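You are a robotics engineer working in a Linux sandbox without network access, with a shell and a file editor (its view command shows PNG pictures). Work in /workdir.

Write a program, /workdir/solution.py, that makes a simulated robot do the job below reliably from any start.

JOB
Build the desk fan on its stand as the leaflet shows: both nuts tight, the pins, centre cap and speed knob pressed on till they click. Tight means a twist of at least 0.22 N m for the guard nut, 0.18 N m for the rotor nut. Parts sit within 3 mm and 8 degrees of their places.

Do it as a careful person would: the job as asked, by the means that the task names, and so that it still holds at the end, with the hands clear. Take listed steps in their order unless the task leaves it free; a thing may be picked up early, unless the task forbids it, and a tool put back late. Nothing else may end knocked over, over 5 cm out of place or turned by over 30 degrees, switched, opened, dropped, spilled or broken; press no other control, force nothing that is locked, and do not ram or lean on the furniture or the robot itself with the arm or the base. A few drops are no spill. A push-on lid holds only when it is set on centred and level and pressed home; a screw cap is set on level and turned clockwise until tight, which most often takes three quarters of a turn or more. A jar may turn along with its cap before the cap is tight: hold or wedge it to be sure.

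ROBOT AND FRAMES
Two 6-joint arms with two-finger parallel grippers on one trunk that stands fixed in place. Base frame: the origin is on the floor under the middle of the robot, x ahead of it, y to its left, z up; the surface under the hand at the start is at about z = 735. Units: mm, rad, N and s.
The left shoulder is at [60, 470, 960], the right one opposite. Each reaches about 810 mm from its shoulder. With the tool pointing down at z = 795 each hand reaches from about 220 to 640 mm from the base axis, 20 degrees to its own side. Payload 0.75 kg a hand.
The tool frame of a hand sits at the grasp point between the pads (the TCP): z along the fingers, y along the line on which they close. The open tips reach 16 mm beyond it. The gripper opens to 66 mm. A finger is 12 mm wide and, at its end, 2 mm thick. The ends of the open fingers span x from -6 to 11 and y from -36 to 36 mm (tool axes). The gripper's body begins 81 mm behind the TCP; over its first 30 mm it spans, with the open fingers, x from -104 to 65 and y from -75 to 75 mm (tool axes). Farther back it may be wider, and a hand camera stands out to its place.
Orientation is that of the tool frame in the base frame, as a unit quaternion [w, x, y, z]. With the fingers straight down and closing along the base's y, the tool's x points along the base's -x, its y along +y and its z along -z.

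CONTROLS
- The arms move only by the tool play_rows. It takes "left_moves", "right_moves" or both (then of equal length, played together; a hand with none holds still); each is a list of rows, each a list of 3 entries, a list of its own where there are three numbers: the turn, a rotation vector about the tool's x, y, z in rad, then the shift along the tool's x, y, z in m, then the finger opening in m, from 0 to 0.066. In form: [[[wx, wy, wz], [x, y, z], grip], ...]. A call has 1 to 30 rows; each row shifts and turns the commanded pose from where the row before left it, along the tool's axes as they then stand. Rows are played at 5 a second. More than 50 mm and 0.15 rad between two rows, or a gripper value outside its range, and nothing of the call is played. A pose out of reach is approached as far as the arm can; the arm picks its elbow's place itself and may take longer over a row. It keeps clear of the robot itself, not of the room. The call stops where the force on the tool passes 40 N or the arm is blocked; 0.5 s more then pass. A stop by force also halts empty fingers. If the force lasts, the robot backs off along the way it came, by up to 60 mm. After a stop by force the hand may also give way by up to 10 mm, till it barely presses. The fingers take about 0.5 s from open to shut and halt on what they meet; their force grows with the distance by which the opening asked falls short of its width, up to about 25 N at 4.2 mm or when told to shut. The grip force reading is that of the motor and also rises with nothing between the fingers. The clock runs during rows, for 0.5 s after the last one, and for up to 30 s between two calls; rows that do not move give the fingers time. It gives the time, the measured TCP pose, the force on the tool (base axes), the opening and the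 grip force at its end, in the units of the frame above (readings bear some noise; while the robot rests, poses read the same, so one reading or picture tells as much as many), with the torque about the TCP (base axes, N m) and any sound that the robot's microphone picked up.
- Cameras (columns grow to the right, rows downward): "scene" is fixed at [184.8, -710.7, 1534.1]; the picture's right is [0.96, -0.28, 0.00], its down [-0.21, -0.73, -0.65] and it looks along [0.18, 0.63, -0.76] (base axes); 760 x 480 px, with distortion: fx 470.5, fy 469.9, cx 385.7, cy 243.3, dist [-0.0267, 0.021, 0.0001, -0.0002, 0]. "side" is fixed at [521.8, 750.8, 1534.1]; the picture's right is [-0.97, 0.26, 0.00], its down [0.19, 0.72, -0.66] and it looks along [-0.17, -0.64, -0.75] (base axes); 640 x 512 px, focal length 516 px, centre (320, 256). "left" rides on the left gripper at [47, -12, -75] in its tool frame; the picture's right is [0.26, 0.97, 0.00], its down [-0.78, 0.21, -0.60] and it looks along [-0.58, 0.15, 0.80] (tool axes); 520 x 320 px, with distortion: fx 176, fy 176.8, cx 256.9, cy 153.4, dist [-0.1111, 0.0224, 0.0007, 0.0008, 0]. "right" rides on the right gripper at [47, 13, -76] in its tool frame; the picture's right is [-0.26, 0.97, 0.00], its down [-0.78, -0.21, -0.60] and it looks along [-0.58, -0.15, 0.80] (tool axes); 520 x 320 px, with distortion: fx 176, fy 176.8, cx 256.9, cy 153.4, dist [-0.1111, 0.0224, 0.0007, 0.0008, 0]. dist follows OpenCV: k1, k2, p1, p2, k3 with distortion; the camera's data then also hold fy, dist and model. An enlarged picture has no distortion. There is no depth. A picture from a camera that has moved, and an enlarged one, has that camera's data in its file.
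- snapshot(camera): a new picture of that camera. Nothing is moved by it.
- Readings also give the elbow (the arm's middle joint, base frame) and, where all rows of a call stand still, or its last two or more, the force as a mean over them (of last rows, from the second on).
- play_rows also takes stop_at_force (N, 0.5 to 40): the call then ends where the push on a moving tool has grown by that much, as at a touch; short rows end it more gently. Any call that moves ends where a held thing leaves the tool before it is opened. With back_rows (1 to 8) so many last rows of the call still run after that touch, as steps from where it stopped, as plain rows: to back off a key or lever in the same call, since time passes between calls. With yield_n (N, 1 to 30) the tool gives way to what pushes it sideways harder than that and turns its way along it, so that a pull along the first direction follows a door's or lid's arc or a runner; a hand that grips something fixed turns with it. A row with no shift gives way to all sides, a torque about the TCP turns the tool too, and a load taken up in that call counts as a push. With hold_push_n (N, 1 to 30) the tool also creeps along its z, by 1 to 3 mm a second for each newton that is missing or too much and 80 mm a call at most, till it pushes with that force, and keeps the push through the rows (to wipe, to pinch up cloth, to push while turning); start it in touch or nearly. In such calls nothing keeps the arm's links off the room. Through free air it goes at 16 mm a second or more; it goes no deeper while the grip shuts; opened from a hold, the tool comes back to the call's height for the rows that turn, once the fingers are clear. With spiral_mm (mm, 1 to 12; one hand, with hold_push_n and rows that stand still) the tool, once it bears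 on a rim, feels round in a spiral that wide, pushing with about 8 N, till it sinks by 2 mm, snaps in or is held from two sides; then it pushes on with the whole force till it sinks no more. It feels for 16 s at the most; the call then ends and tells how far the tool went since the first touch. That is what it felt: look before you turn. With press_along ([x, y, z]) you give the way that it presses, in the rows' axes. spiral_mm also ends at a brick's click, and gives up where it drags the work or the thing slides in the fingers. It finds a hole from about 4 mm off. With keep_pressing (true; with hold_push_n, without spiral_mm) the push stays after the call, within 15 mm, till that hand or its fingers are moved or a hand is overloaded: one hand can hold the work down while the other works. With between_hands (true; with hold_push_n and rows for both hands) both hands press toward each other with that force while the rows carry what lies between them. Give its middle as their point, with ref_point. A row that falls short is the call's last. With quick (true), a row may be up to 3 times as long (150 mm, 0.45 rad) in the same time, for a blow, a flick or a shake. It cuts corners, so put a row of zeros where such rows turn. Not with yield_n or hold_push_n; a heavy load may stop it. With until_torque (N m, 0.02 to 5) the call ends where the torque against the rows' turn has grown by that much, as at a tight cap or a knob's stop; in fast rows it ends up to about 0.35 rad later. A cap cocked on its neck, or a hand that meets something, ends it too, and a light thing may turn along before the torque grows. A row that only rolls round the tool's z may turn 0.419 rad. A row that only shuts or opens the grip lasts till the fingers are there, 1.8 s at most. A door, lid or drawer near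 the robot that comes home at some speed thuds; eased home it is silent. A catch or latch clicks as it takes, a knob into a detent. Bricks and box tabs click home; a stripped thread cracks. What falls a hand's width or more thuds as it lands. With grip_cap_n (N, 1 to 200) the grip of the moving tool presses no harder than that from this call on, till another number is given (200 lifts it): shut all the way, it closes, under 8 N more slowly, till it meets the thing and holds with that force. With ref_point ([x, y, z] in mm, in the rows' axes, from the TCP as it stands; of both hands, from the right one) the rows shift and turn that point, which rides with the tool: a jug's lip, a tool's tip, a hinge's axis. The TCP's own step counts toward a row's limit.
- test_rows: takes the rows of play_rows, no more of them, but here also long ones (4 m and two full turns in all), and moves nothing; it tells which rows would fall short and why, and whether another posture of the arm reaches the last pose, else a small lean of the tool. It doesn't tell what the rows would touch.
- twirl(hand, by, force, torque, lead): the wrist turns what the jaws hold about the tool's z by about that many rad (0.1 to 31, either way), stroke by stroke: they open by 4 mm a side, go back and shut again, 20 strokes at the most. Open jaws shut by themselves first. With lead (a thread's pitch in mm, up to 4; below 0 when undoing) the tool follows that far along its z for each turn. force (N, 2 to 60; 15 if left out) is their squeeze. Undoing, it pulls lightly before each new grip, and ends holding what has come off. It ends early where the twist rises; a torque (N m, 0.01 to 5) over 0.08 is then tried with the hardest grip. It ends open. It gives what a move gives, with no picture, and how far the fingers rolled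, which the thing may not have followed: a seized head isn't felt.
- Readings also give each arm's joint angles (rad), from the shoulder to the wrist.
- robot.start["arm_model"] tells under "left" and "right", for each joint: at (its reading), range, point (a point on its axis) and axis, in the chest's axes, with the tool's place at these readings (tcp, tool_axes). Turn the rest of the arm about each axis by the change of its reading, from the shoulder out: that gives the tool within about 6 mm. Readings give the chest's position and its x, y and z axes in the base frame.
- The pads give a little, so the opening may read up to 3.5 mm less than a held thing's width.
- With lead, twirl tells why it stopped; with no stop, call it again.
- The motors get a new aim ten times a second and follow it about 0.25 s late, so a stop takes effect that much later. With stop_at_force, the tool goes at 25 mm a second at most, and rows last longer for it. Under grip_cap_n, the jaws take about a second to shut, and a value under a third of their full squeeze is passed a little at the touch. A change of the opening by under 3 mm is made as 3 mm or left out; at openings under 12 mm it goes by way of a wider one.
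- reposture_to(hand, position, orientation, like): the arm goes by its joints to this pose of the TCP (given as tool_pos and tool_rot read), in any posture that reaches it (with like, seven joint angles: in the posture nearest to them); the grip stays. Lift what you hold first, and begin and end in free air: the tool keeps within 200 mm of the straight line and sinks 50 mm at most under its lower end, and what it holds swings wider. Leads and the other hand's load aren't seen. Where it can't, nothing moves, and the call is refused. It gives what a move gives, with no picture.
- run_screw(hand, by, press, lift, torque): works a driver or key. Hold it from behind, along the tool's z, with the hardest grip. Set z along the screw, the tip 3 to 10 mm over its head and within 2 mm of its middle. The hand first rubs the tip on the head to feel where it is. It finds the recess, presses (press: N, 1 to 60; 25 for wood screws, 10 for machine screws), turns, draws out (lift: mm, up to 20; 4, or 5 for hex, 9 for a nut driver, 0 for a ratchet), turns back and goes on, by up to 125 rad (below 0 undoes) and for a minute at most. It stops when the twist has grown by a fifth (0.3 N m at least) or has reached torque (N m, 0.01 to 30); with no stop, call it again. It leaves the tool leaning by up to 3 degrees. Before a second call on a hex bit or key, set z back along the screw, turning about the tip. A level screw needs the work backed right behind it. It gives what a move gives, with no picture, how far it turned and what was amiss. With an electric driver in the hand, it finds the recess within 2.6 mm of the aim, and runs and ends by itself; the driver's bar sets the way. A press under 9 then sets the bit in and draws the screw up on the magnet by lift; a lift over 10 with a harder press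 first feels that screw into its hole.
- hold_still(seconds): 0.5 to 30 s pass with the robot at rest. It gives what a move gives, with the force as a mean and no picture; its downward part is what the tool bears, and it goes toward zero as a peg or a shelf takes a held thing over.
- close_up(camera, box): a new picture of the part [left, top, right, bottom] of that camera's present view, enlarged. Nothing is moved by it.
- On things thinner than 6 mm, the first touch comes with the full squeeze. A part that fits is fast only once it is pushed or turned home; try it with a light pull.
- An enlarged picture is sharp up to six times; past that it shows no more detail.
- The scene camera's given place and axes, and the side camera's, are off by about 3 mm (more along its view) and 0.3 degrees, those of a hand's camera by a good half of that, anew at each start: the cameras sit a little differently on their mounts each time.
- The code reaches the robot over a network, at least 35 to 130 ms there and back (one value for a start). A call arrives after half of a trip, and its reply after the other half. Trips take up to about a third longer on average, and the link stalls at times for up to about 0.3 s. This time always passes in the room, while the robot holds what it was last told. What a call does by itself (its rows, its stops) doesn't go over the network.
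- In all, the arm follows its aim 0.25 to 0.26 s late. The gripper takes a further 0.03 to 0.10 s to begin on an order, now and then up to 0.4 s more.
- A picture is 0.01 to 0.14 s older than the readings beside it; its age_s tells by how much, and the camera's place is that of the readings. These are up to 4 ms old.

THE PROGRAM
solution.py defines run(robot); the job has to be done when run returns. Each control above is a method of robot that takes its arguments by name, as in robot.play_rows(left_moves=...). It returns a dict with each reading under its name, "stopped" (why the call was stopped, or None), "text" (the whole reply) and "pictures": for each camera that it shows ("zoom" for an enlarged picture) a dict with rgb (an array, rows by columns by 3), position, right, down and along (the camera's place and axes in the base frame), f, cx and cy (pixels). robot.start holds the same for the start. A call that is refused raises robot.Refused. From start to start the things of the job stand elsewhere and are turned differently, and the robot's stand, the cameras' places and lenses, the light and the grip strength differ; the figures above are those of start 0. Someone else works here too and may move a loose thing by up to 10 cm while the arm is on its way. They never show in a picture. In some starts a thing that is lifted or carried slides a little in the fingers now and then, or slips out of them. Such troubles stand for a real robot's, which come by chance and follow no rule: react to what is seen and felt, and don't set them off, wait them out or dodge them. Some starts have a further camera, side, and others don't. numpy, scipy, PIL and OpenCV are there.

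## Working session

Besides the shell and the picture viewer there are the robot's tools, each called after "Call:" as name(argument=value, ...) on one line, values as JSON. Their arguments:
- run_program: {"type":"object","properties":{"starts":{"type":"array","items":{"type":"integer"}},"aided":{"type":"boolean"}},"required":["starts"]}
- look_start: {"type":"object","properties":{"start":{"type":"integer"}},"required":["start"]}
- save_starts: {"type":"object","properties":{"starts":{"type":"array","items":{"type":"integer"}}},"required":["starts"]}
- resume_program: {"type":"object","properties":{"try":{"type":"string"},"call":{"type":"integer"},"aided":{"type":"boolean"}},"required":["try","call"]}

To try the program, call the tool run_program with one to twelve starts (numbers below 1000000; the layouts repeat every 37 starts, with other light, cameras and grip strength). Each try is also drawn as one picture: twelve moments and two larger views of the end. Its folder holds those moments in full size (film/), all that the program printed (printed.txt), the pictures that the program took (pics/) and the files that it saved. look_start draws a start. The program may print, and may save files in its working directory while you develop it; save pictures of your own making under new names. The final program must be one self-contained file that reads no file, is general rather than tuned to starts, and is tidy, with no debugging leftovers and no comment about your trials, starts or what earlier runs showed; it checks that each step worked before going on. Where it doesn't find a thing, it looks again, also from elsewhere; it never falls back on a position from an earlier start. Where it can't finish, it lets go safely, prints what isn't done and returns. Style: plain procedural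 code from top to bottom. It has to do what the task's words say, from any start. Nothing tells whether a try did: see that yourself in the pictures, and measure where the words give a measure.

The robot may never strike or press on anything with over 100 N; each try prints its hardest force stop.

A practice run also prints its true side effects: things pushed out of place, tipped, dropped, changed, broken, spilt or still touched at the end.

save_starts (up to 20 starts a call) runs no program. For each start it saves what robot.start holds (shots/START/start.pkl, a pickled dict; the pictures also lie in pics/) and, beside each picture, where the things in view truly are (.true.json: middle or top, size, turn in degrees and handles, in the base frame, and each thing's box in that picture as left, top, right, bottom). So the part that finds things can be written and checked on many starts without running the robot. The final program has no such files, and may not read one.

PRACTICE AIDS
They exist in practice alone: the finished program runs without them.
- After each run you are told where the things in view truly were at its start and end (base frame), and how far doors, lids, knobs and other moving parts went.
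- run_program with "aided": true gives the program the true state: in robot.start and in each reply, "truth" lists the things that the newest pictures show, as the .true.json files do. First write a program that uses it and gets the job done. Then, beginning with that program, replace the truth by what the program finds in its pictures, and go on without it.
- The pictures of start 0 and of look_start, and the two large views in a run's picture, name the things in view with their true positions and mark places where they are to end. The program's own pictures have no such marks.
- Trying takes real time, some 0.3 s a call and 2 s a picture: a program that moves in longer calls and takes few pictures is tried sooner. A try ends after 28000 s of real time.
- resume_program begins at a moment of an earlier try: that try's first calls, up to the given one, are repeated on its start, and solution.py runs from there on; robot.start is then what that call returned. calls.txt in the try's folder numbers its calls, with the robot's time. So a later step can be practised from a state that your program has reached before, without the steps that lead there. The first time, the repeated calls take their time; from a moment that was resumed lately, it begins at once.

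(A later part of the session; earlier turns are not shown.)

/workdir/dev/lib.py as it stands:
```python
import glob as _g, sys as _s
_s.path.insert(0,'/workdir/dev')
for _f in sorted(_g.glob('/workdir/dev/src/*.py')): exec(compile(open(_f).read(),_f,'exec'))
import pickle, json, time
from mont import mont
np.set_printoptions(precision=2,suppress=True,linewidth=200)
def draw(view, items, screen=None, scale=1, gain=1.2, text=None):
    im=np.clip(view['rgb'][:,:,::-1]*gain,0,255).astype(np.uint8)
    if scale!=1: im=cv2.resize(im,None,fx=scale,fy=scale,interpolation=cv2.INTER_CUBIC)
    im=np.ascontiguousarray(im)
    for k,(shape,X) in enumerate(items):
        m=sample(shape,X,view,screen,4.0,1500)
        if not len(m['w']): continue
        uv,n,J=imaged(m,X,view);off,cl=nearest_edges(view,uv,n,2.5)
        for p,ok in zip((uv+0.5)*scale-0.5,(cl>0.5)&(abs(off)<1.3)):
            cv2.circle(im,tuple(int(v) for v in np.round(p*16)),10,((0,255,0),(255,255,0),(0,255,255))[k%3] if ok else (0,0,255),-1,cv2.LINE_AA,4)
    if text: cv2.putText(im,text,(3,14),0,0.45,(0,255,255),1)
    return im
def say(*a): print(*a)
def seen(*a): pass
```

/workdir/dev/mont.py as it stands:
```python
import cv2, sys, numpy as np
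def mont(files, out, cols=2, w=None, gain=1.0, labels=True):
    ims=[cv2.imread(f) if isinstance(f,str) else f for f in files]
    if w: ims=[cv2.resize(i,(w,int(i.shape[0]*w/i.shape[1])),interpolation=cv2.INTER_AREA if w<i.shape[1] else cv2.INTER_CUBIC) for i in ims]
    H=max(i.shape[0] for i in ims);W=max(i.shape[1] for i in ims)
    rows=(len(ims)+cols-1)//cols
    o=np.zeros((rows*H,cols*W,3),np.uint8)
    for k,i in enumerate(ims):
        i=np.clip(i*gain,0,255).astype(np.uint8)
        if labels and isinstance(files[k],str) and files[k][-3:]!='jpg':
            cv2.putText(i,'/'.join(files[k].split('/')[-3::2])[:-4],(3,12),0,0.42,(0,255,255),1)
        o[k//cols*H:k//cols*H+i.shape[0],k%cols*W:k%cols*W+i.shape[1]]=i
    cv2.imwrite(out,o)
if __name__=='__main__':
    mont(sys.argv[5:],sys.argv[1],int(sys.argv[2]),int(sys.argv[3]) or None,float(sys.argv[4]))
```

```bash
cd /workdir && for s in 41 43; do echo "## $s"; sed -n '/===== front guard/,/did not click/p' runs/028_start$s/log.txt | grep -e " see " -e DONE -e "lined" -e "bear 7" | cut -c1-130 | sed -n '6,60p'; done
```

```text
## 41
 966.8 c1169   see 671 side stand m0.77 n393 s0  [-0.1 -0.2  0.2] [ 0. -0.  0.]
 966.8 c1170   see 672 right stand m0.93 n16 s0 BAD [ 0.6 -0.2  0.4] [-0.  -0.2  0. ]
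 966.8 c1171   see 673 scene rear guard m0.91 n762 s1  [ 0.3 -0.3  0.3] [ 0. -0.  0.]
 966.8 c1172   see 674 scene front guard m0.90 n640 s5  [ 0.7 -0.  -2.3] [-0.5  0.2 -0. ]
 966.8 c1173   see 675 side rear guard m0.91 n718 s0  [-0.2 -1.   0.9] [-0.  -0.   0.1]
 966.8 c1174   see 676 side front guard m0.92 n591 s2  [-0.5  0.8 -0.8] [-0.1  0.  -0. ]
 966.8 c1175   see 677 right rear guard m0.91 n283 s1  [-0.1 -0.5  0.3] [-0. -0.  0.]
 966.8 c1176   see 678 right front guard m0.84 n599 s0  [-0.1 -0.   0.1] [ 0.1 -0.   0. ]
 970.9 c1178   see 679 right front guard m0.85 n599 s0  [-0.  -0.   0.2] [ 0.1 -0.1 -0. ]
 970.9 c1179   see 680 scene stand m0.74 n260 s0  [-0.1  0.2 -0.1] [ 0. -0. -0.]
 970.9 c1180   see 681 side stand m0.79 n376 s0  [-0.  -0.2  0.2] [ 0.  -0.1  0.1]
 970.9 c1181   see 682 right stand m0.91 n24 s0 BAD [ 0.2 -0.1  0.2] [-0.  -0.1  0. ]
 970.9 c1182   see 683 scene rear guard m0.89 n768 s1  [ 0.3 -0.4  0.4] [ 0. -0. -0.]
 970.9 c1183   see 684 scene front guard m0.90 n644 s2  [ 0.2 -0.3 -0.7] [-0.2  0.2  0.1]
 970.9 c1184   see 685 side rear guard m0.91 n553 s0  [-0.2 -0.8  0.8] [-0. -0.  0.]
 970.9 c1185   see 686 side front guard m0.91 n594 s3  [-0.4 -0.5  0.1] [-0.1  0.1  0.1]
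 970.9 c1186   see 687 right rear guard m0.82 n191 s0  [-0.1 -0.3  0.3] [-0. -0. -0.]
 970.9 c1187   see 688 right front guard m0.84 n598 s0  [-0.1 -0.   0.1] [ 0.1 -0.  -0. ]
 974.9 c1189   see 689 right front guard m0.83 n597 s0  [-0.  -0.   0.2] [ 0.2 -0.1 -0. ]
 974.9 c1190   see 690 right stand m0.25 n6 s0 BAD [-0.1 -0.5 -0.1] [-0.  0. -0.]
 974.9 c1191   see 691 right rear guard m0.89 n145 s2  [-0.9 -0.4 -0.6] [-0.1  0.1  0.1]
 976.2 c1192 lined up True front guard rel [  0.46   0.34 141.91] [ -0.3   0.1 -90.7]
 977.9 c1194   see 692 right front guard m0.87 n595 s0  [-0.1 -0.3  0.1] [-0.2  0.1 -0.1]
 977.9 c1195   see 693 right stand m0.89 n37 s0  [ 0.1  0.1 -0.2] [0.  0.  0.3]
 977.9 c1196   see 694 right rear guard m0.92 n124 s1  [ 0.2  0.  -0.5] [ 0.1  0.  -0.1]
 983.2 c1201   see 695 scene stand m0.77 n235 s1  [ 0.6  0.8 -0.2] [-0.  -0.  -0.3]
 983.2 c1202   see 696 side stand m0.78 n320 s0  [-0.  -0.1  0.1] [ 0. -0. -0.]
 983.2 c1203   see 697 right stand m0.70 n8 s0 BAD [-0.1 -0.1 -0.1] [0. 0. 0.]
 983.2 c1204   see 698 scene front guard m0.85 n642 s1  [ 0.3 -1.6 -0. ] [-0.7  0.1  0.2]
 983.2 c1205   see 699 scene rear guard m0.80 n603 s1  [ 0.2 -0.2  0.1] [ 0. -0. -0.]
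 983.2 c1206   see 700 side front guard m0.91 n651 s0  [ 0.  -0.9  1. ] [-0. -0. -0.]
 983.2 c1207   see 701 side rear guard m0.87 n410 s0  [-0.1 -0.8  0.7] [-0. -0.  0.]
 983.2 c1208   see 702 right front guard m0.86 n592 s4  [-0.4 -1.  -1. ] [-0.1  0.1 -0. ]
 983.2 c1209   see 703 right rear guard m0.88 n59 s1  [-0.1  0.  -0.4] [-0.   0.1 -0. ]
 983.2 c1210   see 704 right front guard m0.88 n595 s1  [ 0.   0.  -0.3] [ 0.  0. -0.]
 983.2 c1211   see 705 scene front guard m0.85 n643 s0  [ 0.2 -0.5  0.5] [ 0. -0. -0.]
 983.2 c1212   see 706 side front guard m0.90 n649 s0  [-0.1 -0.4  0.4] [ 0. -0.  0.]
 983.2 c1212 DONE front guard rel [  2.09   0.7  134.14] [ -0.1   0.1 -90.2] [ 1.47 -0.21  0.5 ] [True, True, True]
 998.5 c1214   see 707 right pin 1 m0.97 n79 s6  [-0.8 -0.5 -2.6] [2.9 3.3 0.2]
1000.1 c1216   see 708 right pin 1 m0.89 n81 s2  [-0.2  0.1 -1.8] [-2.6  2.6 -0. ]
1006.9 c1223   see 709 right pin 1 m1.00 n76 s1  [-0.4 -0.2 -0.2] [-1.1 -1.7 -0.8]
1011.9 c1225   see 710 right pin 1 m0.90 n80 s0  [-0.1  0.3 -0.1] [ 0.6  0.4 -3.1]
1011.9 c1226   see 711 scene stand m0.76 n171 s1  [-0.6  1.4 -1.6] [-0.1  0.   0.1]
1011.9 c1227   see 712 side stand m0.72 n67 s0  [ 0.2  1.1 -1.1] [-0.1 -0.  -0. ]
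1011.9 c1228   see 713 right stand m0.99 n34 s1  [-1.2  0.6  0.1] [0.1 0.1 0.1]
1011.9 c1229   see 714 scene front guard m0.86 n386 s0  [ 0.2 -0.6  0.5] [-0.  -0.  -0.1]
1011.9 c1230   see 715 scene pin 1 m0.00 n0 s0 BAD [0. 0. 0.] [0. 0. 0.]
1011.9 c1231   see 716 side front guard m0.89 n628 s0  [-0.3 -1.   0.9] [-0.  0. -0.]
1011.9 c1232   see 717 side pin 1 m0.00 n0 s0 BAD [0. 0. 0.] [0. 0. 0.]
1011.9 c1233   see 718 right front guard m0.88 n654 s5  [-0.3 -1.4 -0.3] [0.3 0.1 0.1]
1011.9 c1234   see 719 right pin 1 m0.88 n112 s0  [ 0. -0. -0.] [ 0.3  0.1 -2.8]
1015.0 c1236   see 720 right pin 1 m0.87 n81 s0  [-0.   0.1 -0. ] [ 0.1  0.1 -1.5]
1015.0 c1237   see 721 scene stand m0.74 n141 s1  [-0.7  1.4 -1.7] [-0.1  0.   0.1]
1015.0 c1238   see 722 side stand m0.81 n63 s0  [-0.1 -0.8  0.8] [ 0.   0.  -0.2]
1015.0 c1239   see 723 right stand m0.86 n99 s6  [-0.6  0.2  1.4] [0.2 0.  0.1]
## 43
 997.8 c1242   see 697 side stand m0.80 n266 s0  [-0.  -1.7 -1.6] [-0.  0. -0.]
 997.8 c1243   see 698 right stand m0.90 n38 s2  [0.4 0.8 1.2] [0.3 0.  0. ]
 997.8 c1244   see 699 scene rear guard m0.89 n755 s1  [-0.   0.7  0.6] [ 0.  -0.   0.1]
 997.8 c1245   see 700 scene front guard m0.91 n653 s2  [ 0.6  1.1 -0.6] [-0.1  0.1  0. ]
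 997.8 c1246   see 701 side rear guard m0.91 n760 s0  [-0.   0.9  0.8] [ 0.  -0.   0.1]
 997.8 c1247   see 702 side front guard m0.91 n651 s0  [-0.   1.   0.6] [-0.  0. -0.]
 997.8 c1248   see 703 right rear guard m0.89 n334 s2  [-0.2  0.2  0.7] [-0.   0.   0.1]
 997.8 c1249   see 704 right front guard m0.86 n611 s0  [-0.1 -0.1  0.1] [ 0. -0.  0.]
1001.5 c1251   see 705 right front guard m0.85 n607 s0  [-0.  -0.1  0.2] [ 0.1 -0.  -0. ]
1001.5 c1252   see 706 scene stand m0.90 n228 s0  [-0.  -1.2 -1.2] [ 0.   0.  -0.1]
1001.5 c1253   see 707 side stand m0.81 n264 s0  [-0.  -1.7 -1.6] [-0.  0. -0.]
1001.5 c1254   see 708 right stand m0.78 n63 s2  [0.1 1.5 1. ] [ 0.2  0.1 -0.2]
1001.5 c1255   see 709 scene rear guard m0.88 n756 s5  [-0.3 -0.7  0.6] [ 0.  -0.   0.3]
1001.5 c1256   see 710 scene front guard m0.91 n655 s1  [ 0.1  0.8 -0.1] [-0.1  0.  -0.1]
1001.5 c1257   see 711 side rear guard m0.90 n762 s1  [0.  0.8 0.8] [ 0.  -0.   0.1]
1001.5 c1258   see 712 side front guard m0.89 n653 s1  [-0.   0.8  0.4] [-0.   0.  -0.1]
1001.5 c1259   see 713 right rear guard m0.84 n250 s2  [-0.2 -0.   0.7] [-0.  -0.   0.1]
1001.5 c1260   see 714 right front guard m0.85 n607 s0  [-0.  -0.1  0.2] [ 0.1 -0.   0. ]
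1005.2 c1262   see 715 right front guard m0.86 n604 s0  [-0.  -0.1  0.2] [ 0.1 -0.  -0. ]
1005.2 c1263   see 716 right stand m0.76 n51 s3  [-0.6 -0.9 -0.9] [ 0.   0.1 -0.5]
1005.2 c1264   see 717 right rear guard m0.80 n175 s5  [ 0.1  0.2 -1. ] [-0.1 -0.   0.6]
1005.2 c1264 lined up True front guard rel [ -0.05  -0.06 142.95] [   0.2    0.  -177.7]
1007.9 c1266   see 718 right front guard m0.86 n607 s0  [-0.2 -0.3  0.1] [-0.2  0.2 -0. ]
1007.9 c1267   see 719 right stand m0.81 n59 s1  [ 0.2  0.1 -0.3] [ 0.   0.  -0.4]
1007.9 c1268   see 720 right rear guard m0.85 n141 s3  [ 0.2  0.2 -0.6] [-0.1  0.   0.6]
1013.2 c1273   see 721 scene stand m0.91 n212 s1  [ 0.4 -1.  -1.6] [-0.   0.  -0.1]
1013.2 c1274   see 722 side stand m0.82 n248 s0  [-0.  -2.  -1.9] [-0.  0. -0.]
1013.2 c1275   see 723 right stand m0.84 n43 s1  [-0.2 -1.1 -0.1] [-0.1  0.   0.1]
1013.2 c1276   see 724 scene front guard m0.88 n655 s1  [-0.7 -1.1  0.6] [-1.   0.3  0.3]
1013.2 c1277   see 725 scene rear guard m0.86 n397 s0  [0.  0.6 0.5] [-0.  -0.   0.1]
1013.2 c1278   see 726 side front guard m0.88 n658 s0  [-0.  -0.3 -0.3] [ 0. -0.  0.]
1013.2 c1279   see 727 side rear guard m0.88 n399 s0  [-0.   1.   0.9] [ 0.  -0.   0.1]
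1013.2 c1280   see 728 right front guard m0.87 n603 s3  [-0.  -1.4 -2. ] [-0.1  0.  -0. ]
1013.2 c1281   see 729 right rear guard m0.90 n110 s3  [-0.1 -0.3 -0.6] [ 0.  -0.   0.1]
1013.2 c1282   see 730 right front guard m0.88 n604 s1  [ 0.1  0.1 -0.4] [-0.1  0.1 -0. ]
1013.2 c1283   see 731 scene front guard m0.88 n655 s0  [-0.   0.7  0.7] [ 0. -0.  0.]
1013.2 c1284   see 732 side front guard m0.88 n658 s0  [-0.   1.   0.9] [ 0.1 -0.   0. ]
1013.2 c1284 DONE front guard rel [ -0.88  -1.28 134.5 ] [   0.1   -0.  -177.8] [ 1.72 -0.14  0.09] [True, True, True]
1029.2 c1286   see 733 right pin 1 m0.93 n77 s1  [ 0.4  0.7 -1.6] [-0.8  0.4 -0.2]
1030.7 c1288   see 734 right pin 1 m0.86 n78 s1  [ 0.2  0.2 -0.9] [-0.5 -0.2 -0.6]
1036.7 c1294   see 735 right pin 1 m0.96 n76 s1  [ 1.1 -0.1 -1. ] [-0.7  0.9  0.3]
1038.8 c1296   see 736 right pin 1 m1.00 n84 s0  [ 0.  -0.1  0.1] [-0.3 -0.3  0.1]
1043.1 c1300   see 737 right pin 1 m0.95 n80 s3  [ 0.7 -2.1 -0.4] [-1.1  1.   0.8]
1051.9 c1302   see 738 right pin 1 m0.95 n81 s0  [0.1 0.3 0.3] [2.4 2.2 0.1]
1053.4 c1304   see 739 right pin 1 m0.94 n81 s0  [-0.1  0.1  0. ] [ 1.5  1.2 -0.2]
1061.7 c1313   see 740 right pin 1 m0.95 n80 s1  [-0.4 -0.5  0.9] [-0.8  0.1 -0.2]
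1066.0 c1315   see 741 right pin 1 m0.92 n82 s0  [ 0. -0.  0.] [ 0.4  0.1 -1.7]
1066.0 c1316   see 742 scene stand m0.90 n210 s1  [ 0.  -1.6 -1.7] [-0. -0. -0.]
1066.0 c1317   see 743 side stand m0.82 n248 s0  [-0.1 -1.9 -1.8] [-0.  0. -0.]
1066.0 c1318   see 744 right stand m0.95 n47 s1  [-0.5  0.7  0.6] [0.2 0.1 0.2]
1066.0 c1319   see 745 scene front guard m0.87 n653 s0  [-0.   0.9  0.8] [ 0. -0.  0.]
1066.0 c1320   see 746 scene pin 1 m1.00 n31 s1  [-0.2 -4.1 -3.9] [-0.2  0.  -0.3]
1066.0 c1321   see 747 side front guard m0.87 n656 s0  [-0.   1.5  1.3] [ 0. -0.  0.]
1066.0 c1322   see 748 side pin 1 m1.00 n28 s1  [ 0.4 -8.6 -6.3] [-0.4  0.   0.5]
1066.0 c1323   see 749 right front guard m0.88 n665 s2  [ 0.1 -0.3 -0.6] [0.2 0.  0. ]
```

```bash
cd /workdir && for s in 41 43; do echo "## $s"; sed -n '/===== pin 1/,/did not click/p' runs/028_start$s/log.txt | grep -B8 -e "load pin" | cut -c1-130; done; python dev/mont.py view/a.png 2 760 1.0 runs/028_start41/v700.jpg runs/028_start41/v701.jpg runs/028_start43/v726.jpg runs/028_start43/v725.jpg
```

```text
## 41
1018.3 c1247   see 730 right pin 1 m0.88 n83 s0  [-0.1  0.3 -0.1] [ 0.3 -0.1 -0.5]
1018.3 c1248   see 731 right stand m0.81 n145 s1  [ 0.6 -0.   0.3] [ 0.1  0.  -0.2]
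1018.3 c1249   see 732 right front guard m0.86 n733 s1  [ 0.2  0.2 -0.1] [-0. -0. -0.]
1022.0 c1253 lined up True pin 1 rel [-68.98 -69.76 160.39] [-0.  -0.1 29.6]
1023.5 c1254 pushed pin 1 rel [-68.35 -69.84 153.96] [ 0.  -0.  30.1]
1023.5 c1255   see 733 right pin 1 m0.88 n69 s0  [-0.   0.3 -0.1] [0.2 0.2 2.7]
1023.5 c1256   see 734 right stand m0.83 n178 s1  [-0.3 -0.2  0.4] [ 0.1 -0.   0. ]
1023.5 c1257   see 735 right front guard m0.82 n602 s1  [-0.1  0.1 -0.2] [-0.1 -0.1  0.2]
1023.5 c1257 load pin 1 rel [-68.4  -70.03 153.92] [ 0.2 -0.2 30.3] [0.66 8.46 0.39]
## 43
1072.8 c1337   see 761 right pin 1 m0.94 n84 s0  [ 0.  -0.1  0.1] [0.5 0.1 1.6]
1072.8 c1338   see 762 right stand m0.78 n174 s1  [-0.   0.6 -0. ] [ 0.2 -0.   0. ]
1072.8 c1339   see 763 right front guard m0.87 n733 s1  [ 0.1  0.1 -0.1] [ 0.  -0.1 -0.1]
1076.0 c1342 lined up True pin 1 rel [-74.7   66.94 161.13] [  0.   -0.3 -58.2]
1077.6 c1343 pushed pin 1 rel [-74.52  65.53 153.79] [ -0.    0.1 -57.9]
1077.6 c1344   see 764 right pin 1 m0.91 n69 s0  [-0.   0.1 -0. ] [ 0.5 -0.1 -0.6]
1077.6 c1345   see 765 right stand m0.77 n208 s1  [-0.4 -0.1 -0.2] [0.2 0.  0.2]
1077.6 c1346   see 766 right front guard m0.82 n623 s3  [-0.1  0.3 -0.3] [-0.  -0.1  0.4]
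1077.6 c1346 load pin 1 rel [-74.4   65.58 154.1 ] [ -0.2  -0.2 -58.3] [1.17 8.76 0.21]
```

View /workdir/view/a.png

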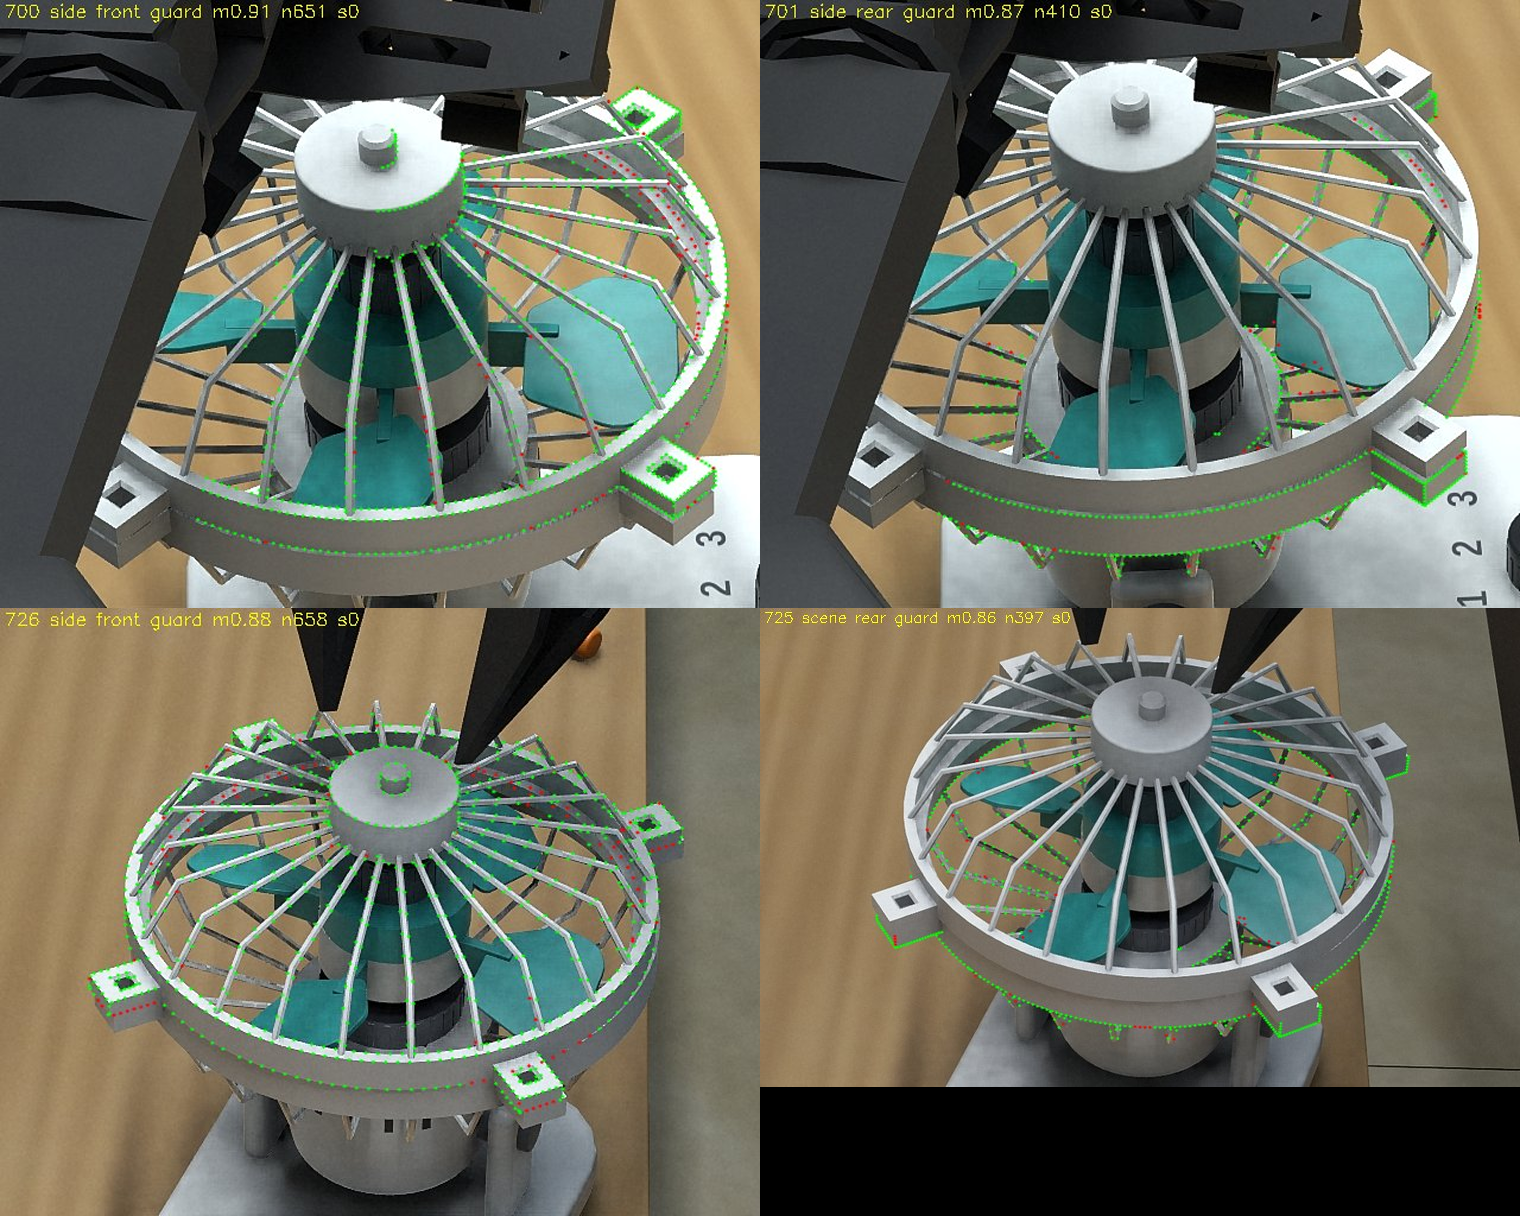

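```bash
cd /workdir && python dev/mont.py view/a.png 2 760 1.0 runs/028_start41/v733.jpg runs/028_start41/v735.jpg runs/028_start43/v764.jpg runs/028_start43/v766.jpg; for s in 37 38 7 9 17 18; do echo "## $s"; RUN=028 dev/S $s "===== pin 1" 100 | grep -e PLAN.*True -e "^down" -e "^bear" -e snap -e "^pushed" | sed 's/rel //; s/pin [1-4]//' | cut -c1-100; done | head -150
```

```text
## 37
PLAN  right cost 2.79 True [400. -44. 881.] tilt [36. 54.]
pushed  [-72.26  71.59 152.22] [  0.1  -0.8 -60.1]
down  [-74.14  71.08 150.43] [ -0.4  -1.2 -60.6]
bear 7 [-4.4 -2.5 15.6]  [-73.67  70.93 148.7 ] [  0.1  -0.6 -60.3]
  < play_rows None ['heard: snap']
bear 11 [ 1.5  2.6 21.7]  [-73.63  71.25 144.67] [  0.9   0.9 -59.4]
PLAN  right cost 3.92 True [264. -83. 881.] tilt [36. 54.] SEARCH pin 2 right 0.7910410729375021 74.
pushed  [ 69.47  72.48 154.99] [  -0.4    0.1 -149.7]
down  [ 67.53  71.02 150.52] [  -0.9    0.1 -149.7]
bear 7 [2.4 1.5 9.8]  [ 67.54  71.63 149.99] [  -0.7    0.1 -150.1]
bear 11 [ 0.1  1.7 11.4]  [ 68.73  72.5  147.39] [   0.3   -0.4 -150.8]
  < play_rows None ['heard: snap']
bear 15 [ 2.2  3.3 19.6]  [ 69.59  73.34 145.16] [   1.1   -0.9 -151.4]
PLAN  right cost 8.25 True [225.  52. 880.] tilt [45. 45.] SEARCH pin 3 right 0.6401579691999848 78.
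pushed  [ 70.41 -71.18 154.17] [   0.    -0.3 -179.8]
down  [ 69.87 -71.43 149.12] [  -0.6   -0.4 -179.8]
bear 7 [-0.9 -4.3 14.3]  [ 69.81 -70.81 148.66] [ -0.5   1.4 179.6]
  < play_rows None ['heard: snap']
bear 11 [ 1.  -2.3 14.9]  [ 71.22 -70.16 144.3 ] [ -2.7   2.6 178.4]
PLAN  left cost 3.02 True [360.  92. 881.] tilt [36. 54.] SEARCH pin 4 left 0.8464633311860981 68.0 
pushed  [-70.97 -70.32 154.68] [ 0.1 -0.4 30.1]
down  [-70.86 -69.89 150.4 ] [ 0.3 -0.9 30.1]
bear 7 [ 2.  -4.3 12. ]  [-70.68 -70.47 148.71] [ 0.4 -0.1 29.5]
  < play_rows None ['heard: snap']
bear 11 [ 4.9 -6.2 15.3]  [-70.32 -72.33 143.59] [ 0.3  1.7 28. ]
PLAN cap left cost 0.46 True [313.   6. 931.] tilt [0. 0.]
pushed cap [ -0.3    0.28 196.97] [ -0.1  -0.4 135.7]
down cap [ -0.52   0.47 196.81] [  0.1  -0.2 135.5]
bear 7 [ 6.1 -9.3 18.2] cap [ -0.61   0.34 196.73] [  0.3  -0.4 135.4]
bear 11 [ 2.3 -6.2 21.6] cap [ -0.66   0.35 196.66] [  0.5  -0.3 135.4]
  < play_rows None ['heard: snap']
bear 15 [ 3.1 -6.1 23.3] cap [ -0.9    0.54 195.6 ] [  0.8  -0.3 135.4]
## 38
PLAN  right cost 2.83 True [429.  33. 880.] tilt [36. 54.]
PLAN  right cost 3.01 True [429.  33. 880.] tilt [45. 47.] SEARCH pin 1 right 0.8159419892082507 67.
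pushed  [ 71.66 -68.88 153.02] [ -0.1   0.1 120.2]
down  [ 72.36 -68.49 148.35] [  0.2  -0.  120.1]
bear 7 [ 3.7  4.9 13.4]  [ 72.15 -68.74 148.03] [ -0.6  -0.7 120.5]
bear 11 [ 0.8  3.5 16.7]  [ 72.01 -69.17 146.27] [ -2.8  -1.6 121.6]
  < play_rows None ['heard: snap']
bear 15 [ 2.   6.9 21.9]  [ 72.22 -69.85 144.32] [ -5.3  -2.1 122.3]
PLAN  right cost 2.99 True [296.  78. 880.] tilt [45. 46.] SEARCH pin 2 right 0.8127534725992284 66.
pushed  [-70.57 -70.66 155.07] [ 0.1 -0.1 45.2]
down  [-70.88 -68.17 150.9 ] [ 0.1 -0.6 45.6]
bear 7 [ 1.7  0.7 12.1]  [-70.42 -68.66 149.96] [ 0.5  0.  44.9]
bear 11 [ 1.2 -2.  16.4]  [-71.23 -69.63 148.17] [ 1.   1.4 44. ]
  < play_rows None ['heard: snap']
bear 15 [ 3.5  5.1 20. ]  [-72.72 -71.38 144.62] [ 1.9  3.4 42.7]
PLAN  left cost 2.84 True [342. 215. 880.] tilt [45. 45.]
pushed  [-72.1   70.15 150.73] [  0.1   0.3 -59.5]
down  [-69.85  69.75 146.78] [ -0.3  -0.3 -59.1]
bear 7 [ 0.7 -1.7 13.1]  [-70.65  69.93 145.11] [ -0.1  -0.2 -59.3]
  < play_rows None ['heard: snap']
bear 11 [ 4.1 -2.1 16.7]  [-71.51  69.95 142.32] [  0.4   0.1 -59.7]
PLAN  left cost 3.18 True [474. 171. 880.] tilt [36. 55.] SEARCH pin 4 left 0.8199816725453363 69.0 
pushed  [ 70.81  71.36 154.7 ] [   0.    -0.3 -119.8]
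down  [ 70.33  70.74 150.89] [  -0.3   -0.7 -119.8]
bear 7 [-8.1  0.3 11.7]  [ 70.34  70.84 147.78] [   0.7   -0.2 -120.3]
  < play_rows None ['heard: snap']
bear 11 [ 0.3 -2.3 18.5]  [ 70.29  71.56 143.29] [   1.7    0.9 -120.6]
PLAN cap left cost 0.02 True [385. 126. 930.] tilt [0. 0.]
pushed cap [  0.44  -0.08 195.21] [ -0.3  -0.2 -29.7]
down cap [  0.89  -0.57 196.02] [ -0.3  -0.3 -29.7]
bear 7 [-1.3  0.7 14.9] cap [  1.08  -0.57 195.83] [ -0.4  -0.3 -29.5]
bear 11 [ 0.4  0.2 19.2] cap [  1.12  -0.86 195.79] [ -0.7  -0.2 -29.4]
  < play_rows None ['heard: snap']
bear 15 [ 2.2 -2.3 25. ] cap [  1.05  -0.15 195.01] [ -0.7  -0.1 -29.4]
## 7
PLAN  left cost inf True [440. -39. 880.] tilt [ 36. 126.]
PLAN  right cost 2.90 True [ 471. -172.  881.] tilt [36. 55.]
pushed  [ 70.47 -69.63 151.81] [  0.1   0.1 120.6]
down  [ 72.23 -70.97 148.94] [  0.8  -0.6 120.4]
  < play_rows None ['heard: snap']
bear 7 [-5.8 -0.3 12.2]  [ 71.93 -71.52 144.21] [ -0.5   0.1 120.9]
PLAN  right cost 2.84 True [299. -70. 880.] tilt [36. 54.]
pushed  [-70.4   70.58 151.22] [ -0.7  -0.7 -29.6]
down  [-69.67  71.8  149.36] [ -0.7  -1.1 -29.1]
  < play_rows None ['heard: snap']
bear 7 [ 1.9  0.7 16.2]  [-70.13  71.06 145.35] [ -0.6  -0.9 -29.6]
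PLAN  right cost 2.84 True [ 332. -206.  880.] tilt [36. 54.] SEARCH pin 3 right 0.9184369724325366 
pushed  [-68.65 -69.11 155.25] [-0.1 -0.5 60.8]
pushed  [-71.   -70.54 152.4 ] [ 0.1  0.  60.8]
down  [-69.27 -69.98 150.11] [ 0.9 -1.  60.5]
bear 7 [-0.4  1.8 14.5]  [-70.16 -70.85 150.09] [ 0.6 -1.2 61.2]
bear 11 [ 1.5  0.6 13.7]  [-72.75 -72.31 147.59] [-0.3 -0.8 62.3]
  < play_rows None ['heard: snap']
bear 15 [ 0.2 -0.3 19.8]  [-76.86 -73.43 143.89] [-1.3 -0.2 63.6]
PLAN  left cost 3.04 True [439. -40. 880.] tilt [45. 46.] SEARCH pin 4 left 0.8135942307780273 65.0 
pushed  [ 71.31  71.24 150.68] [  -0.2    0.3 -119.4]
down  [ 70.35  69.64 148.22] [  -1.    -0.5 -119.4]
  < play_rows None ['heard: snap']
bear 7 [ 0.7 -1.9 16.6]  [ 70.8   70.55 143.43] [   0.2   -0.5 -119.9]
PLAN cap left cost 2.13 True [ 383. -123.  930.] tilt [38. 38.]
pushed cap [  0.81   0.67 197.11] [  -0.2   -0.3 -104.3]
down cap [  0.7   -0.22 196.84] [  -0.2   -0.5 -104.4]
bear 7 [ 0.7 -0.7 10.6] cap [  0.97  -0.91 196.76] [  -0.4   -0.5 -104.4]
bear 11 [ 0.5 -0.2 15.9] cap [  1.12  -0.74 196.7 ] [  -0.1   -0.9 -104.4]
  < play_rows None ['heard: snap']
bear 15 [  5.4 -10.6  21.9] cap [  1.09  -0.42 195.51] [  -0.2   -0.8 -104.3]
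## 9
PLAN  right cost 4.81 True [436.  33. 880.] tilt [28. 63.]
pushed  [-70.29 -71.25 153.95] [ 0.3 -0.2 29.2]
down  [-70.12 -71.29 150.18] [ 0.4 -0.6 29.1]
bear 7 [-4.1 -2.1 13.1]  [-70.   -71.28 148.79] [-0.5 -0.3 29.6]
bear 11 [-3.9 -1.5 19.7]  [-70.6  -71.21 147.62] [-2.   0.1 30.6]
  < play_rows None ['heard: snap']
bear 15 [-3.6 -2.2 23.4]  [-71.51 -71.24 144.1 ] [-3.4  1.3 31.7]
PLAN  right cost 2.88 True [307.  90. 880.] tilt [36. 55.] SEARCH pin 2 right 0.8341896656066776 74.
pushed  [-68.44  70.59 156.86] [  0.1  -0.3 -45.8]
bear 4 [ 0.8 -3.3  5.3]  [-71.26  70.35 149.36] [  0.9   0.5 -46.5]
down  [-68.57  70.55 149.85] [  0.1  -0.5 -45.7]
bear 7 [ 1.9 -0.9 11.2]  [-68.84  70.31 149.48] [  1.4  -0.3 -46.4]
bear 11 [ 2.  -0.7 13.9]  [-71.7   70.32 147.46] [  3.4   0.6 -47.7]
  < play_rows None ['heard: snap']
bear 15 [ 2.8  5.8 18.6]  [-75.05  71.69 142.69] [  5.6   2.  -48.9]
PLAN  left cost 2.90 True [359. 217. 880.] tilt [36. 54.]
pushed  [ 71.21  70.67 152.67] [  -0.5    0.2 -135.5]
down  [ 71.49  68.94 148.93] [  -1.3   -0.3 -135.1]
bear 7 [ 2.1 -2.8 11.3]  [ 71.57  69.51 148.63] [  -1.1   -0.9 -135.7]
bear 11 [ 1.1 -3.5 15.8]  [ 71.67  71.45 147.7 ] [  -0.5   -1.6 -136.8]
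bear 15 [ 2.9 -3.4 17.4]  [ 71.43  75.58 144.3 ] [   1.3   -2.7 -138.4]
  < play_rows None ['heard: snap']
bear 19 [ 2.4 -0.8 23.9]  [ 72.04  80.09 139.97] [   3.4   -3.6 -140.2]
PLAN  left cost 3.23 True [483. 177. 881.] tilt [45. 46.] SEARCH pin 4 left 0.8902371129848744 66.0 
pushed  [ 70.45 -72.8  153.94] [  0.3   0.7 150. ]
down  [ 70.1  -73.05 149.24] [  0.5   0.6 150.1]
bear 7 [-6.3  1.6 13.7]  [ 70.03 -72.81 146.82] [ -0.9   0.5 149.5]
  < play_rows None ['heard: snap']
bear 11 [-10.2   2.1  17.1]  [ 71.94 -73.02 142.75] [ -3.3   0.5 149.1]
PLAN cap left cost 0.20 True [395. 131. 930.] tilt [0. 0.]
pushed cap [ -0.06  -0.69 196.57] [  0.5   0.1 179.8]
down cap [ -0.32  -0.76 196.98] [  0.6   0.1 179.5]
bear 7 [-4.3  4.9 11.1] cap [ -0.05  -0.72 196.58] [  0.7  -0.1 179.8]
  < play_rows None ['heard: snap']
bear 11 [-1.6  0.8 17.1] cap [ -0.02  -0.46 195.39] [  0.7  -0.3 179.8]
## 17
PLAN  right cost 3.06 True [357. 115. 880.] tilt [36. 54.]
pushed  [-68.68 -70.46 154.17] [ 0.3  0.1 30.6]
down  [-68.09 -71.34 150.58] [ 0.3 -0.4 30.4]
bear 7 [ 1.6  2.4 13.1]  [-68.56 -71.2  150.48] [-0.7  0.1 30.9]
  < play_rows None ['heard: snap']
bear 11 [-1.5 -2.3 16.5]  [-71.17 -72.83 145.57] [-2.2  1.5 32. ]
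PLAN  left cost 2.69 True [391. 252. 880.] tilt [36. 53.] SEARCH pin 2 left 0.8478872746863435 67.0 
pushed  [ 72.43 -69.81 151.13] [  0.6  -0.2 120.5]
down  [ 72.59 -70.15 147.75] [  0.8   0.3 120.6]
  < play_rows None ['heard: snap']
bear 7 [ 9.5 -4.3 14.6]  [ 72.87 -70.15 143.35] [  0.7   0.1 120.5]
PLAN  left cost 2.94 True [220. 148. 880.] tilt [36. 55.]
pushed  [-69.2   71.02 154.16] [ -0.2  -0.2 -29.4]
```

View /workdir/view/a.png

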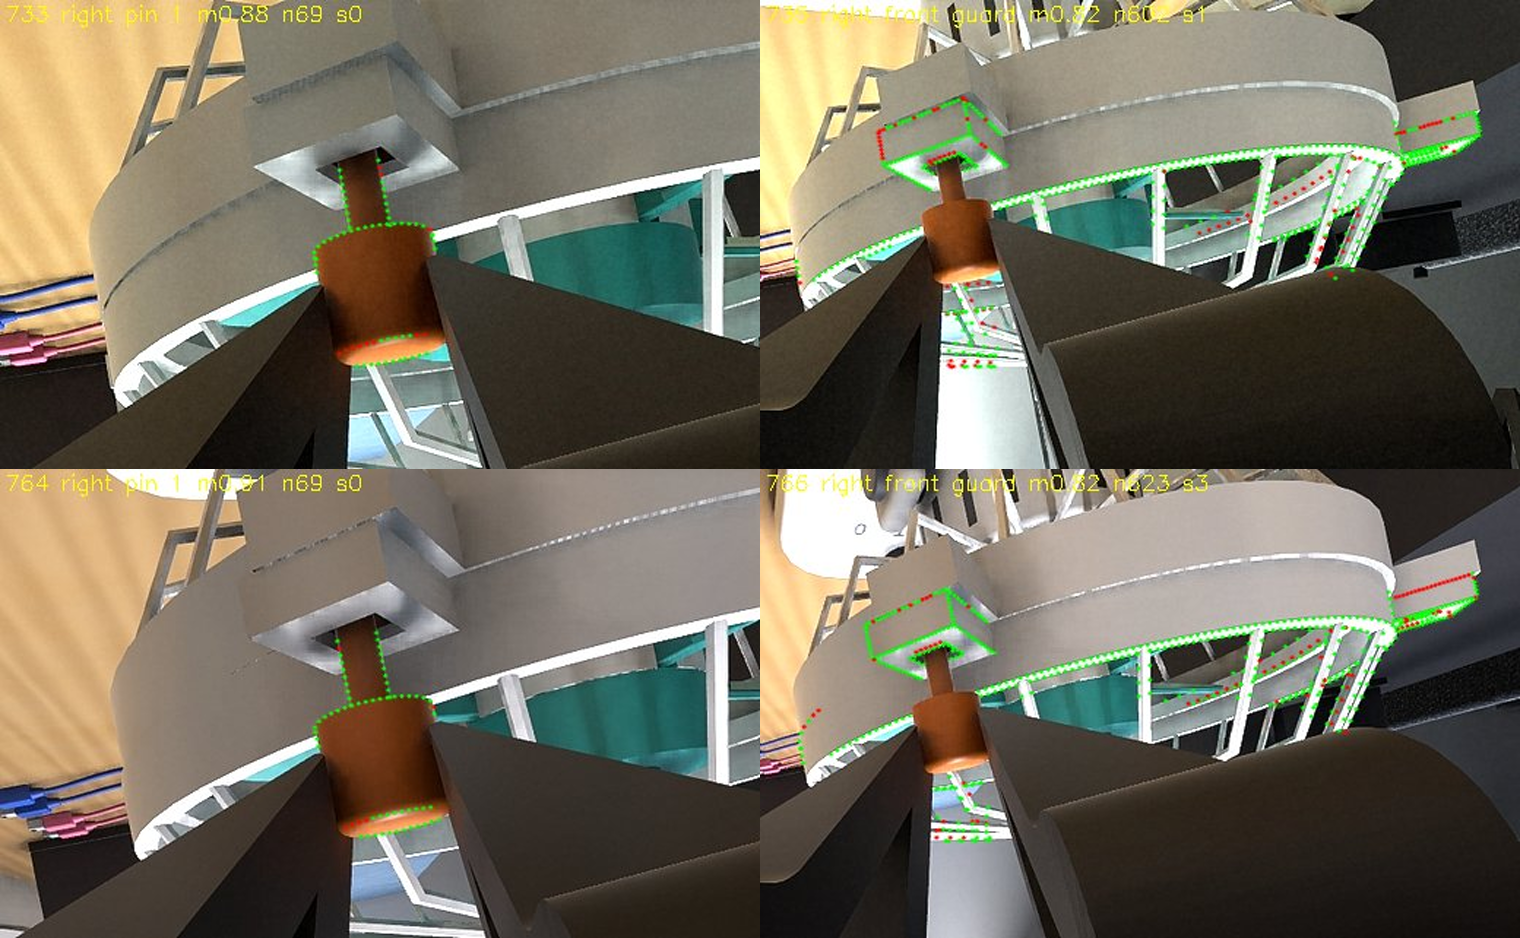

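```bash
cd /workdir && for s in 37 38 7 9 17 18 10 14; do grep -h "DONE front" runs/028_start$s/log.txt | cut -c1-140; done; RUN=028 dev/S 14 "===== pin 1" 24; grep -h SITE runs/028_start{14,7,10}/log.txt; RUN=028 dev/S 7 "===== pin 1" 8; cat dev/chk.py dev/dry.py dev/off.py
```

```text
 987.5 c1232 DONE front guard rel [ -1.29   1.12 134.35] [   0.1    0.1 -179.6] [ 0.88 -0.12  0.2 ] [True, True, True]
 988.4 c1226 DONE front guard rel [  0.14   1.03 134.21] [ 0.  -0.  90.4] [ 1.69 -0.2   0.3 ] [True, True, True]
1149.1 c1318 DONE front guard rel [  0.45   0.33 134.34] [-0.   0.   0.4] [ 0.72 -0.21  0.13] [True, True, True]
1196.5 c1380 DONE front guard rel [  0.28  -0.75 134.15] [ -0.2   0.2 -90.7] [ 0.74 -0.2   1.  ] [True, True, True]
1151.2 c1330 DONE front guard rel [  1.97   0.66 134.29] [0.  0.1 0.5] [ 1.65 -0.14  0.57] [True, True, True]
1024.8 c1253 DONE front guard rel [  1.13  -1.17 134.12] [ -0.1   0.1 -91. ] [ 1.62 -0.3   0.22] [True, True, True]
1227.8 c1363 DONE front guard rel [ -0.95   0.38 134.29] [  0.1   0.1 -89.5] [ 0.44 -0.16  0.25] [True, True, True]
1097.7 c1271 DONE front guard rel [ -1.23  -0.01 134.23] [   0.1    0.2 -179.4] [ 0.44 -0.2   0.19] [True, True, True]
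===== pin 1
PLAN pin 1 left cost inf True [449. -34. 880.] tilt [ 36. 127.]
TROUBLE no way to bring the pin 1 to its place
GONE [] MISSING []
PLAN pin 1 left cost inf True [449. -34. 880.] tilt [ 36. 127.]
TROUBLE no way to bring the pin 1 to its place
GONE [] MISSING []
PLAN pin 1 left cost inf True [449. -34. 880.] tilt [ 36. 127.]
TROUBLE no way to bring the pin 1 to its place
GONE [] MISSING []
PLAN pin 1 left cost inf True [449. -34. 880.] tilt [ 36. 127.]
TROUBLE no way to bring the pin 1 to its place
GONE [] MISSING []
PLAN pin 1 left cost inf True [449. -34. 880.] tilt [ 36. 127.]
TROUBLE no way to bring the pin 1 to its place
GONE [] MISSING []
PLAN pin 1 left cost inf True [449. -34. 880.] tilt [ 36. 127.]
TROUBLE no way to bring the pin 1 to its place end; real 2490
  38.3 c66 SITE [ 442.84 -108.09] -169 -> [ 392. -100.] -165 cost [18.04   inf 18.04] [0.06]
  41.1 c65 SITE [ 611.47 -154.21] -77 -> [ 401. -100.] 15 cost [20.33   inf 20.33] [1.13]
  39.8 c65 SITE [497.07 -35.06] 2 -> [ 382. -120.] -165 cost [25.96   inf 25.96] [1.26]
===== pin 1
PLAN pin 1 left cost inf True [440. -39. 880.] tilt [ 36. 126.]
TROUBLE no way to bring the pin 1 to its place
GONE ['pin 1'] MISSING []
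PLAN pin 1 right cost 10.58 False [ 626. -265.  741.] tilt [36. 36.]
  < play_rows stopped in row 1 (right hand): the force on the tool passed its limit at 40 N (the readings are from after the stop); the commanded pose is now
TROUBLE the right arm was stopped: stopped in row 1 (right hand): the force on the tool passed its limit at 40 N (the readings are from after the stop); the 
GONE [] MISSING []
from off import *
exec("KIND="+open('/workdir/dev/exp/base.py').read().split("KIND=")[1].split("def from_truth")[0])
def truth(s):
    T={}
    for f in glob.glob(f'/workdir/shots/{s}/pics/*.true.json'):
        for t in json.load(open(f))['things']: T[t['name'],tuple(t['centre'])]=t
    return [true_pose(t) for t in T.values()]
def ck(s): return sorted(glob.glob(f'/workdir/runs/*_start{s}/ck_survey.pkl.gz'))[-1]
if __name__=='__main__':
  for s in range(18):
    restore(ck(s));T=truth(s);out=[]
    for n in parts():
        k=NODES[n]['kind'];d=[norm(gap(where(n),X)[:2]) for kk,X in T if kk==k]
        if d and min(d)>8: out.append((n,where(n)[:2,3].round(),round(min(d))))
    print(s,len(parts()),len(T),JOB.edge,out)
# kinematic dry run from the survey checkpoints: python dry.py starts [jitter seed]
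import sys,glob as _g;sys.path.insert(0,'/workdir/dev')
exec(open('/workdir/dev/lib.py').read());exec(open('/workdir/dev/off.py').read().replace('from lib import *',''));exec(open('/workdir/dev/chk.py').read().replace('from off import *','').split("if __name__")[0])
import warnings;warnings.simplefilter('ignore')
LOG=[];W={}
def say(*a): LOG.append(' '.join(str(x) for x in a))
def checkpoint(*a): pass
def state(*a): pass
def rel(*a): return ''
def lead(hand,path,opening=None,rest=0):
    a=ARMS[hand];a['q']=path[-1];a['aim']=path[-1];a['opening']=a['opening'] if opening is None else opening
    return {'stopped':None,'text':''}
follow=lead
def bear(*a,**k): pass
def set_fingers(hand,opening,wait=2,**o): ARMS[hand]['opening']=opening;ARMS[hand]['width']=opening or W['w']-1
_grasp=grasp
def grasp(name,way): W['w']=way['width'];W['n']+=1;_grasp(name,way)
def look(*a,**k): return {'match':1}
def look_at_fan(*a,**k): pass
def take_stock(): pass
def loosen(*a): pass
def enter(hand,name,seat,gate): line_up(hand,name,seat,gate);push_to(hand,tool_for(name,seat,max(gate-5.5,seat[2,3]-2)),2)
def press(hand,name,*a,**k): JOB.clicks+=1
def screw_on(name):
    hand,seat=bring(name);enter(hand,name,seat,FITS[name][1]);push_to(hand,tool_for(name,seat,seat[2,3]));release(hand,name,seat)
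_release=release
def release(hand,name,seat):
    kind=NODES[name]['kind'];base=FITS[kind][0];X=fan_for(kind)@seat
    let_go(hand,name,base);NODES[name]['pose']=inv(where(base))@X
def put_down(hand,name,X):
    travel(hand, raised(X @ inv(NODES[name]["pose"]), 18));slide_to(hand,X @ inv(NODES[name]["pose"]));let_go(hand,name,None);NODES[name]['pose']=NODES[name]['rest']=X
RACK={2:(468,-296),6:(371,-341),7:(374,-542),12:(323,-388),13:(371,-294),15:(419,-293),16:(319,-343),17:(323,-340),3:(371,-389),11:(323,-343)}
def prepare(s,jit=0):
    restore(ck(s));JOB.robot=SimpleNamespace(Refused=ZeroDivisionError);JOB.tried=[];JOB.cov*=1e-6
    T=truth(s);pins=[X for k,X in T if k=='pin']
    if s in(10,12,13):
        for k,X in enumerate(pins): NODES['pin %d'%(k+1)].update(pose=X,rest=X)
    if 'spacer' not in NODES:
        X=[X for k,X in T if k=='spacer'][0];add_node('spacer',None,X,spread(0.01,0.01),kind='spacer',rest=X)
    if s in RACK: NODES['rack']['pose']=upright(*RACK[s],735)
    if s==11: JOB.edge=195;JOB.ground[:45]=0
def load(s):
    n,a,j=pickle.load(open(f'/tmp/pre{s}.pkl','rb'));NODES.clear();NODES.update(n);ARMS.update(a);vars(JOB).update(j);JOB.robot=SimpleNamespace(Refused=ZeroDivisionError);W['n']=0
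def jitter(rng,n=3):
    for name in rng.permutation([p for p in loose_parts() if 'guard'!=p[-5:]])[:n]:
        spots,_=free_spots(name);d=norm((spots-where(name))[:,:2,3],axis=1);k=np.flatnonzero((d<100)&(d>50))
        if len(k): NODES[name]['pose']=NODES[name]['rest']=spots[rng.choice(k)]
def dry(s,jit=0):
    prepare(s);LOG.clear();W['n']=0;t=time.process_time();res='ok';rng=np.random.default_rng(jit*100+s)
    if jit: jitter(rng,8)
    for name in STEPS:
        say('=====',name)
        pickle.dump((NODES,ARMS,{k:v for k,v in vars(JOB).items() if k!='robot'}),open(f'/tmp/pre{s}.pkl','wb'))
        try: carry_out(name)
        except Trouble as e: res='FAIL %s: %s'%(name,e);break
    site=[l for l in LOG if l.startswith('SITE')][0]
    hard=[' '.join(l.split()[1:3])[:8].replace(' l','').replace(' r','')+'='+l.split('cost ')[1].split()[0][:3] for l in LOG if l.startswith('PLAN') and 'True' in l and float(l.split('cost ')[1].split()[0])>3.5]
    print(s,'e%d'%JOB.edge,site.split('->')[1].split('cost')[0],'aside',sum(l.startswith('ASIDE') for l in LOG),'grips',W['n'],'%.0fs'%(time.process_time()-t),res,hard,flush=True)
    open(f'/tmp/dry{s}.txt','w').write('\n'.join(LOG))
    cv2.imwrite(f'/tmp/dry{s}.png',plot(JOB.planned)[:,100:1250])
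if __name__=='__main__':
    for s in eval(sys.argv[1]): dry(s,int(sys.argv[2]) if len(sys.argv)>2 else 0)
# offline: restore a checkpoint and stub the robot
from lib import *
import gzip
def restore(path):
    n,a,c,job,*_=pickle.load(gzip.open(path));NODES.clear();NODES.update(n);ARMS.update(a);CAMERAS.update(c);vars(JOB).update(job)
def plot(items=(),name='a'):
    im=np.dstack([JOB.ground*90+40]*3).astype(np.uint8)
    for n in parts():
        cv2.polylines(im,[footprint(shape_of(n),where(n))],True,(0,255,255),1);cv2.putText(im,n,tuple(footprint(shape_of(n),where(n))[0,0]),0,0.4,(255,255,255),1)
    for s,X in list(JOB.walls)+list(items): cv2.polylines(im,[footprint(s,X)],True,(0,0,255),1)
    return im
def pic(path):
    j=json.load(open(path[:-3]+'json'));j['rgb']=cv2.imread(path)[:,:,::-1].copy();return j
def last_scan(run,cam='scene'):
    fs=sorted(glob.glob(run+'/pics/*_zoom.png'));X=where(cam+' camera');t=[]
    for f in fs[::-1]:
        j=json.load(open(f[:-3]+'json'))
        if norm(np.array(j['position'])-X[:3,3])<20: t.append(view_of(pic(f),X))
        elif t: break
    return top_view(cam,X[:3,3],t[:10])
import glob
```

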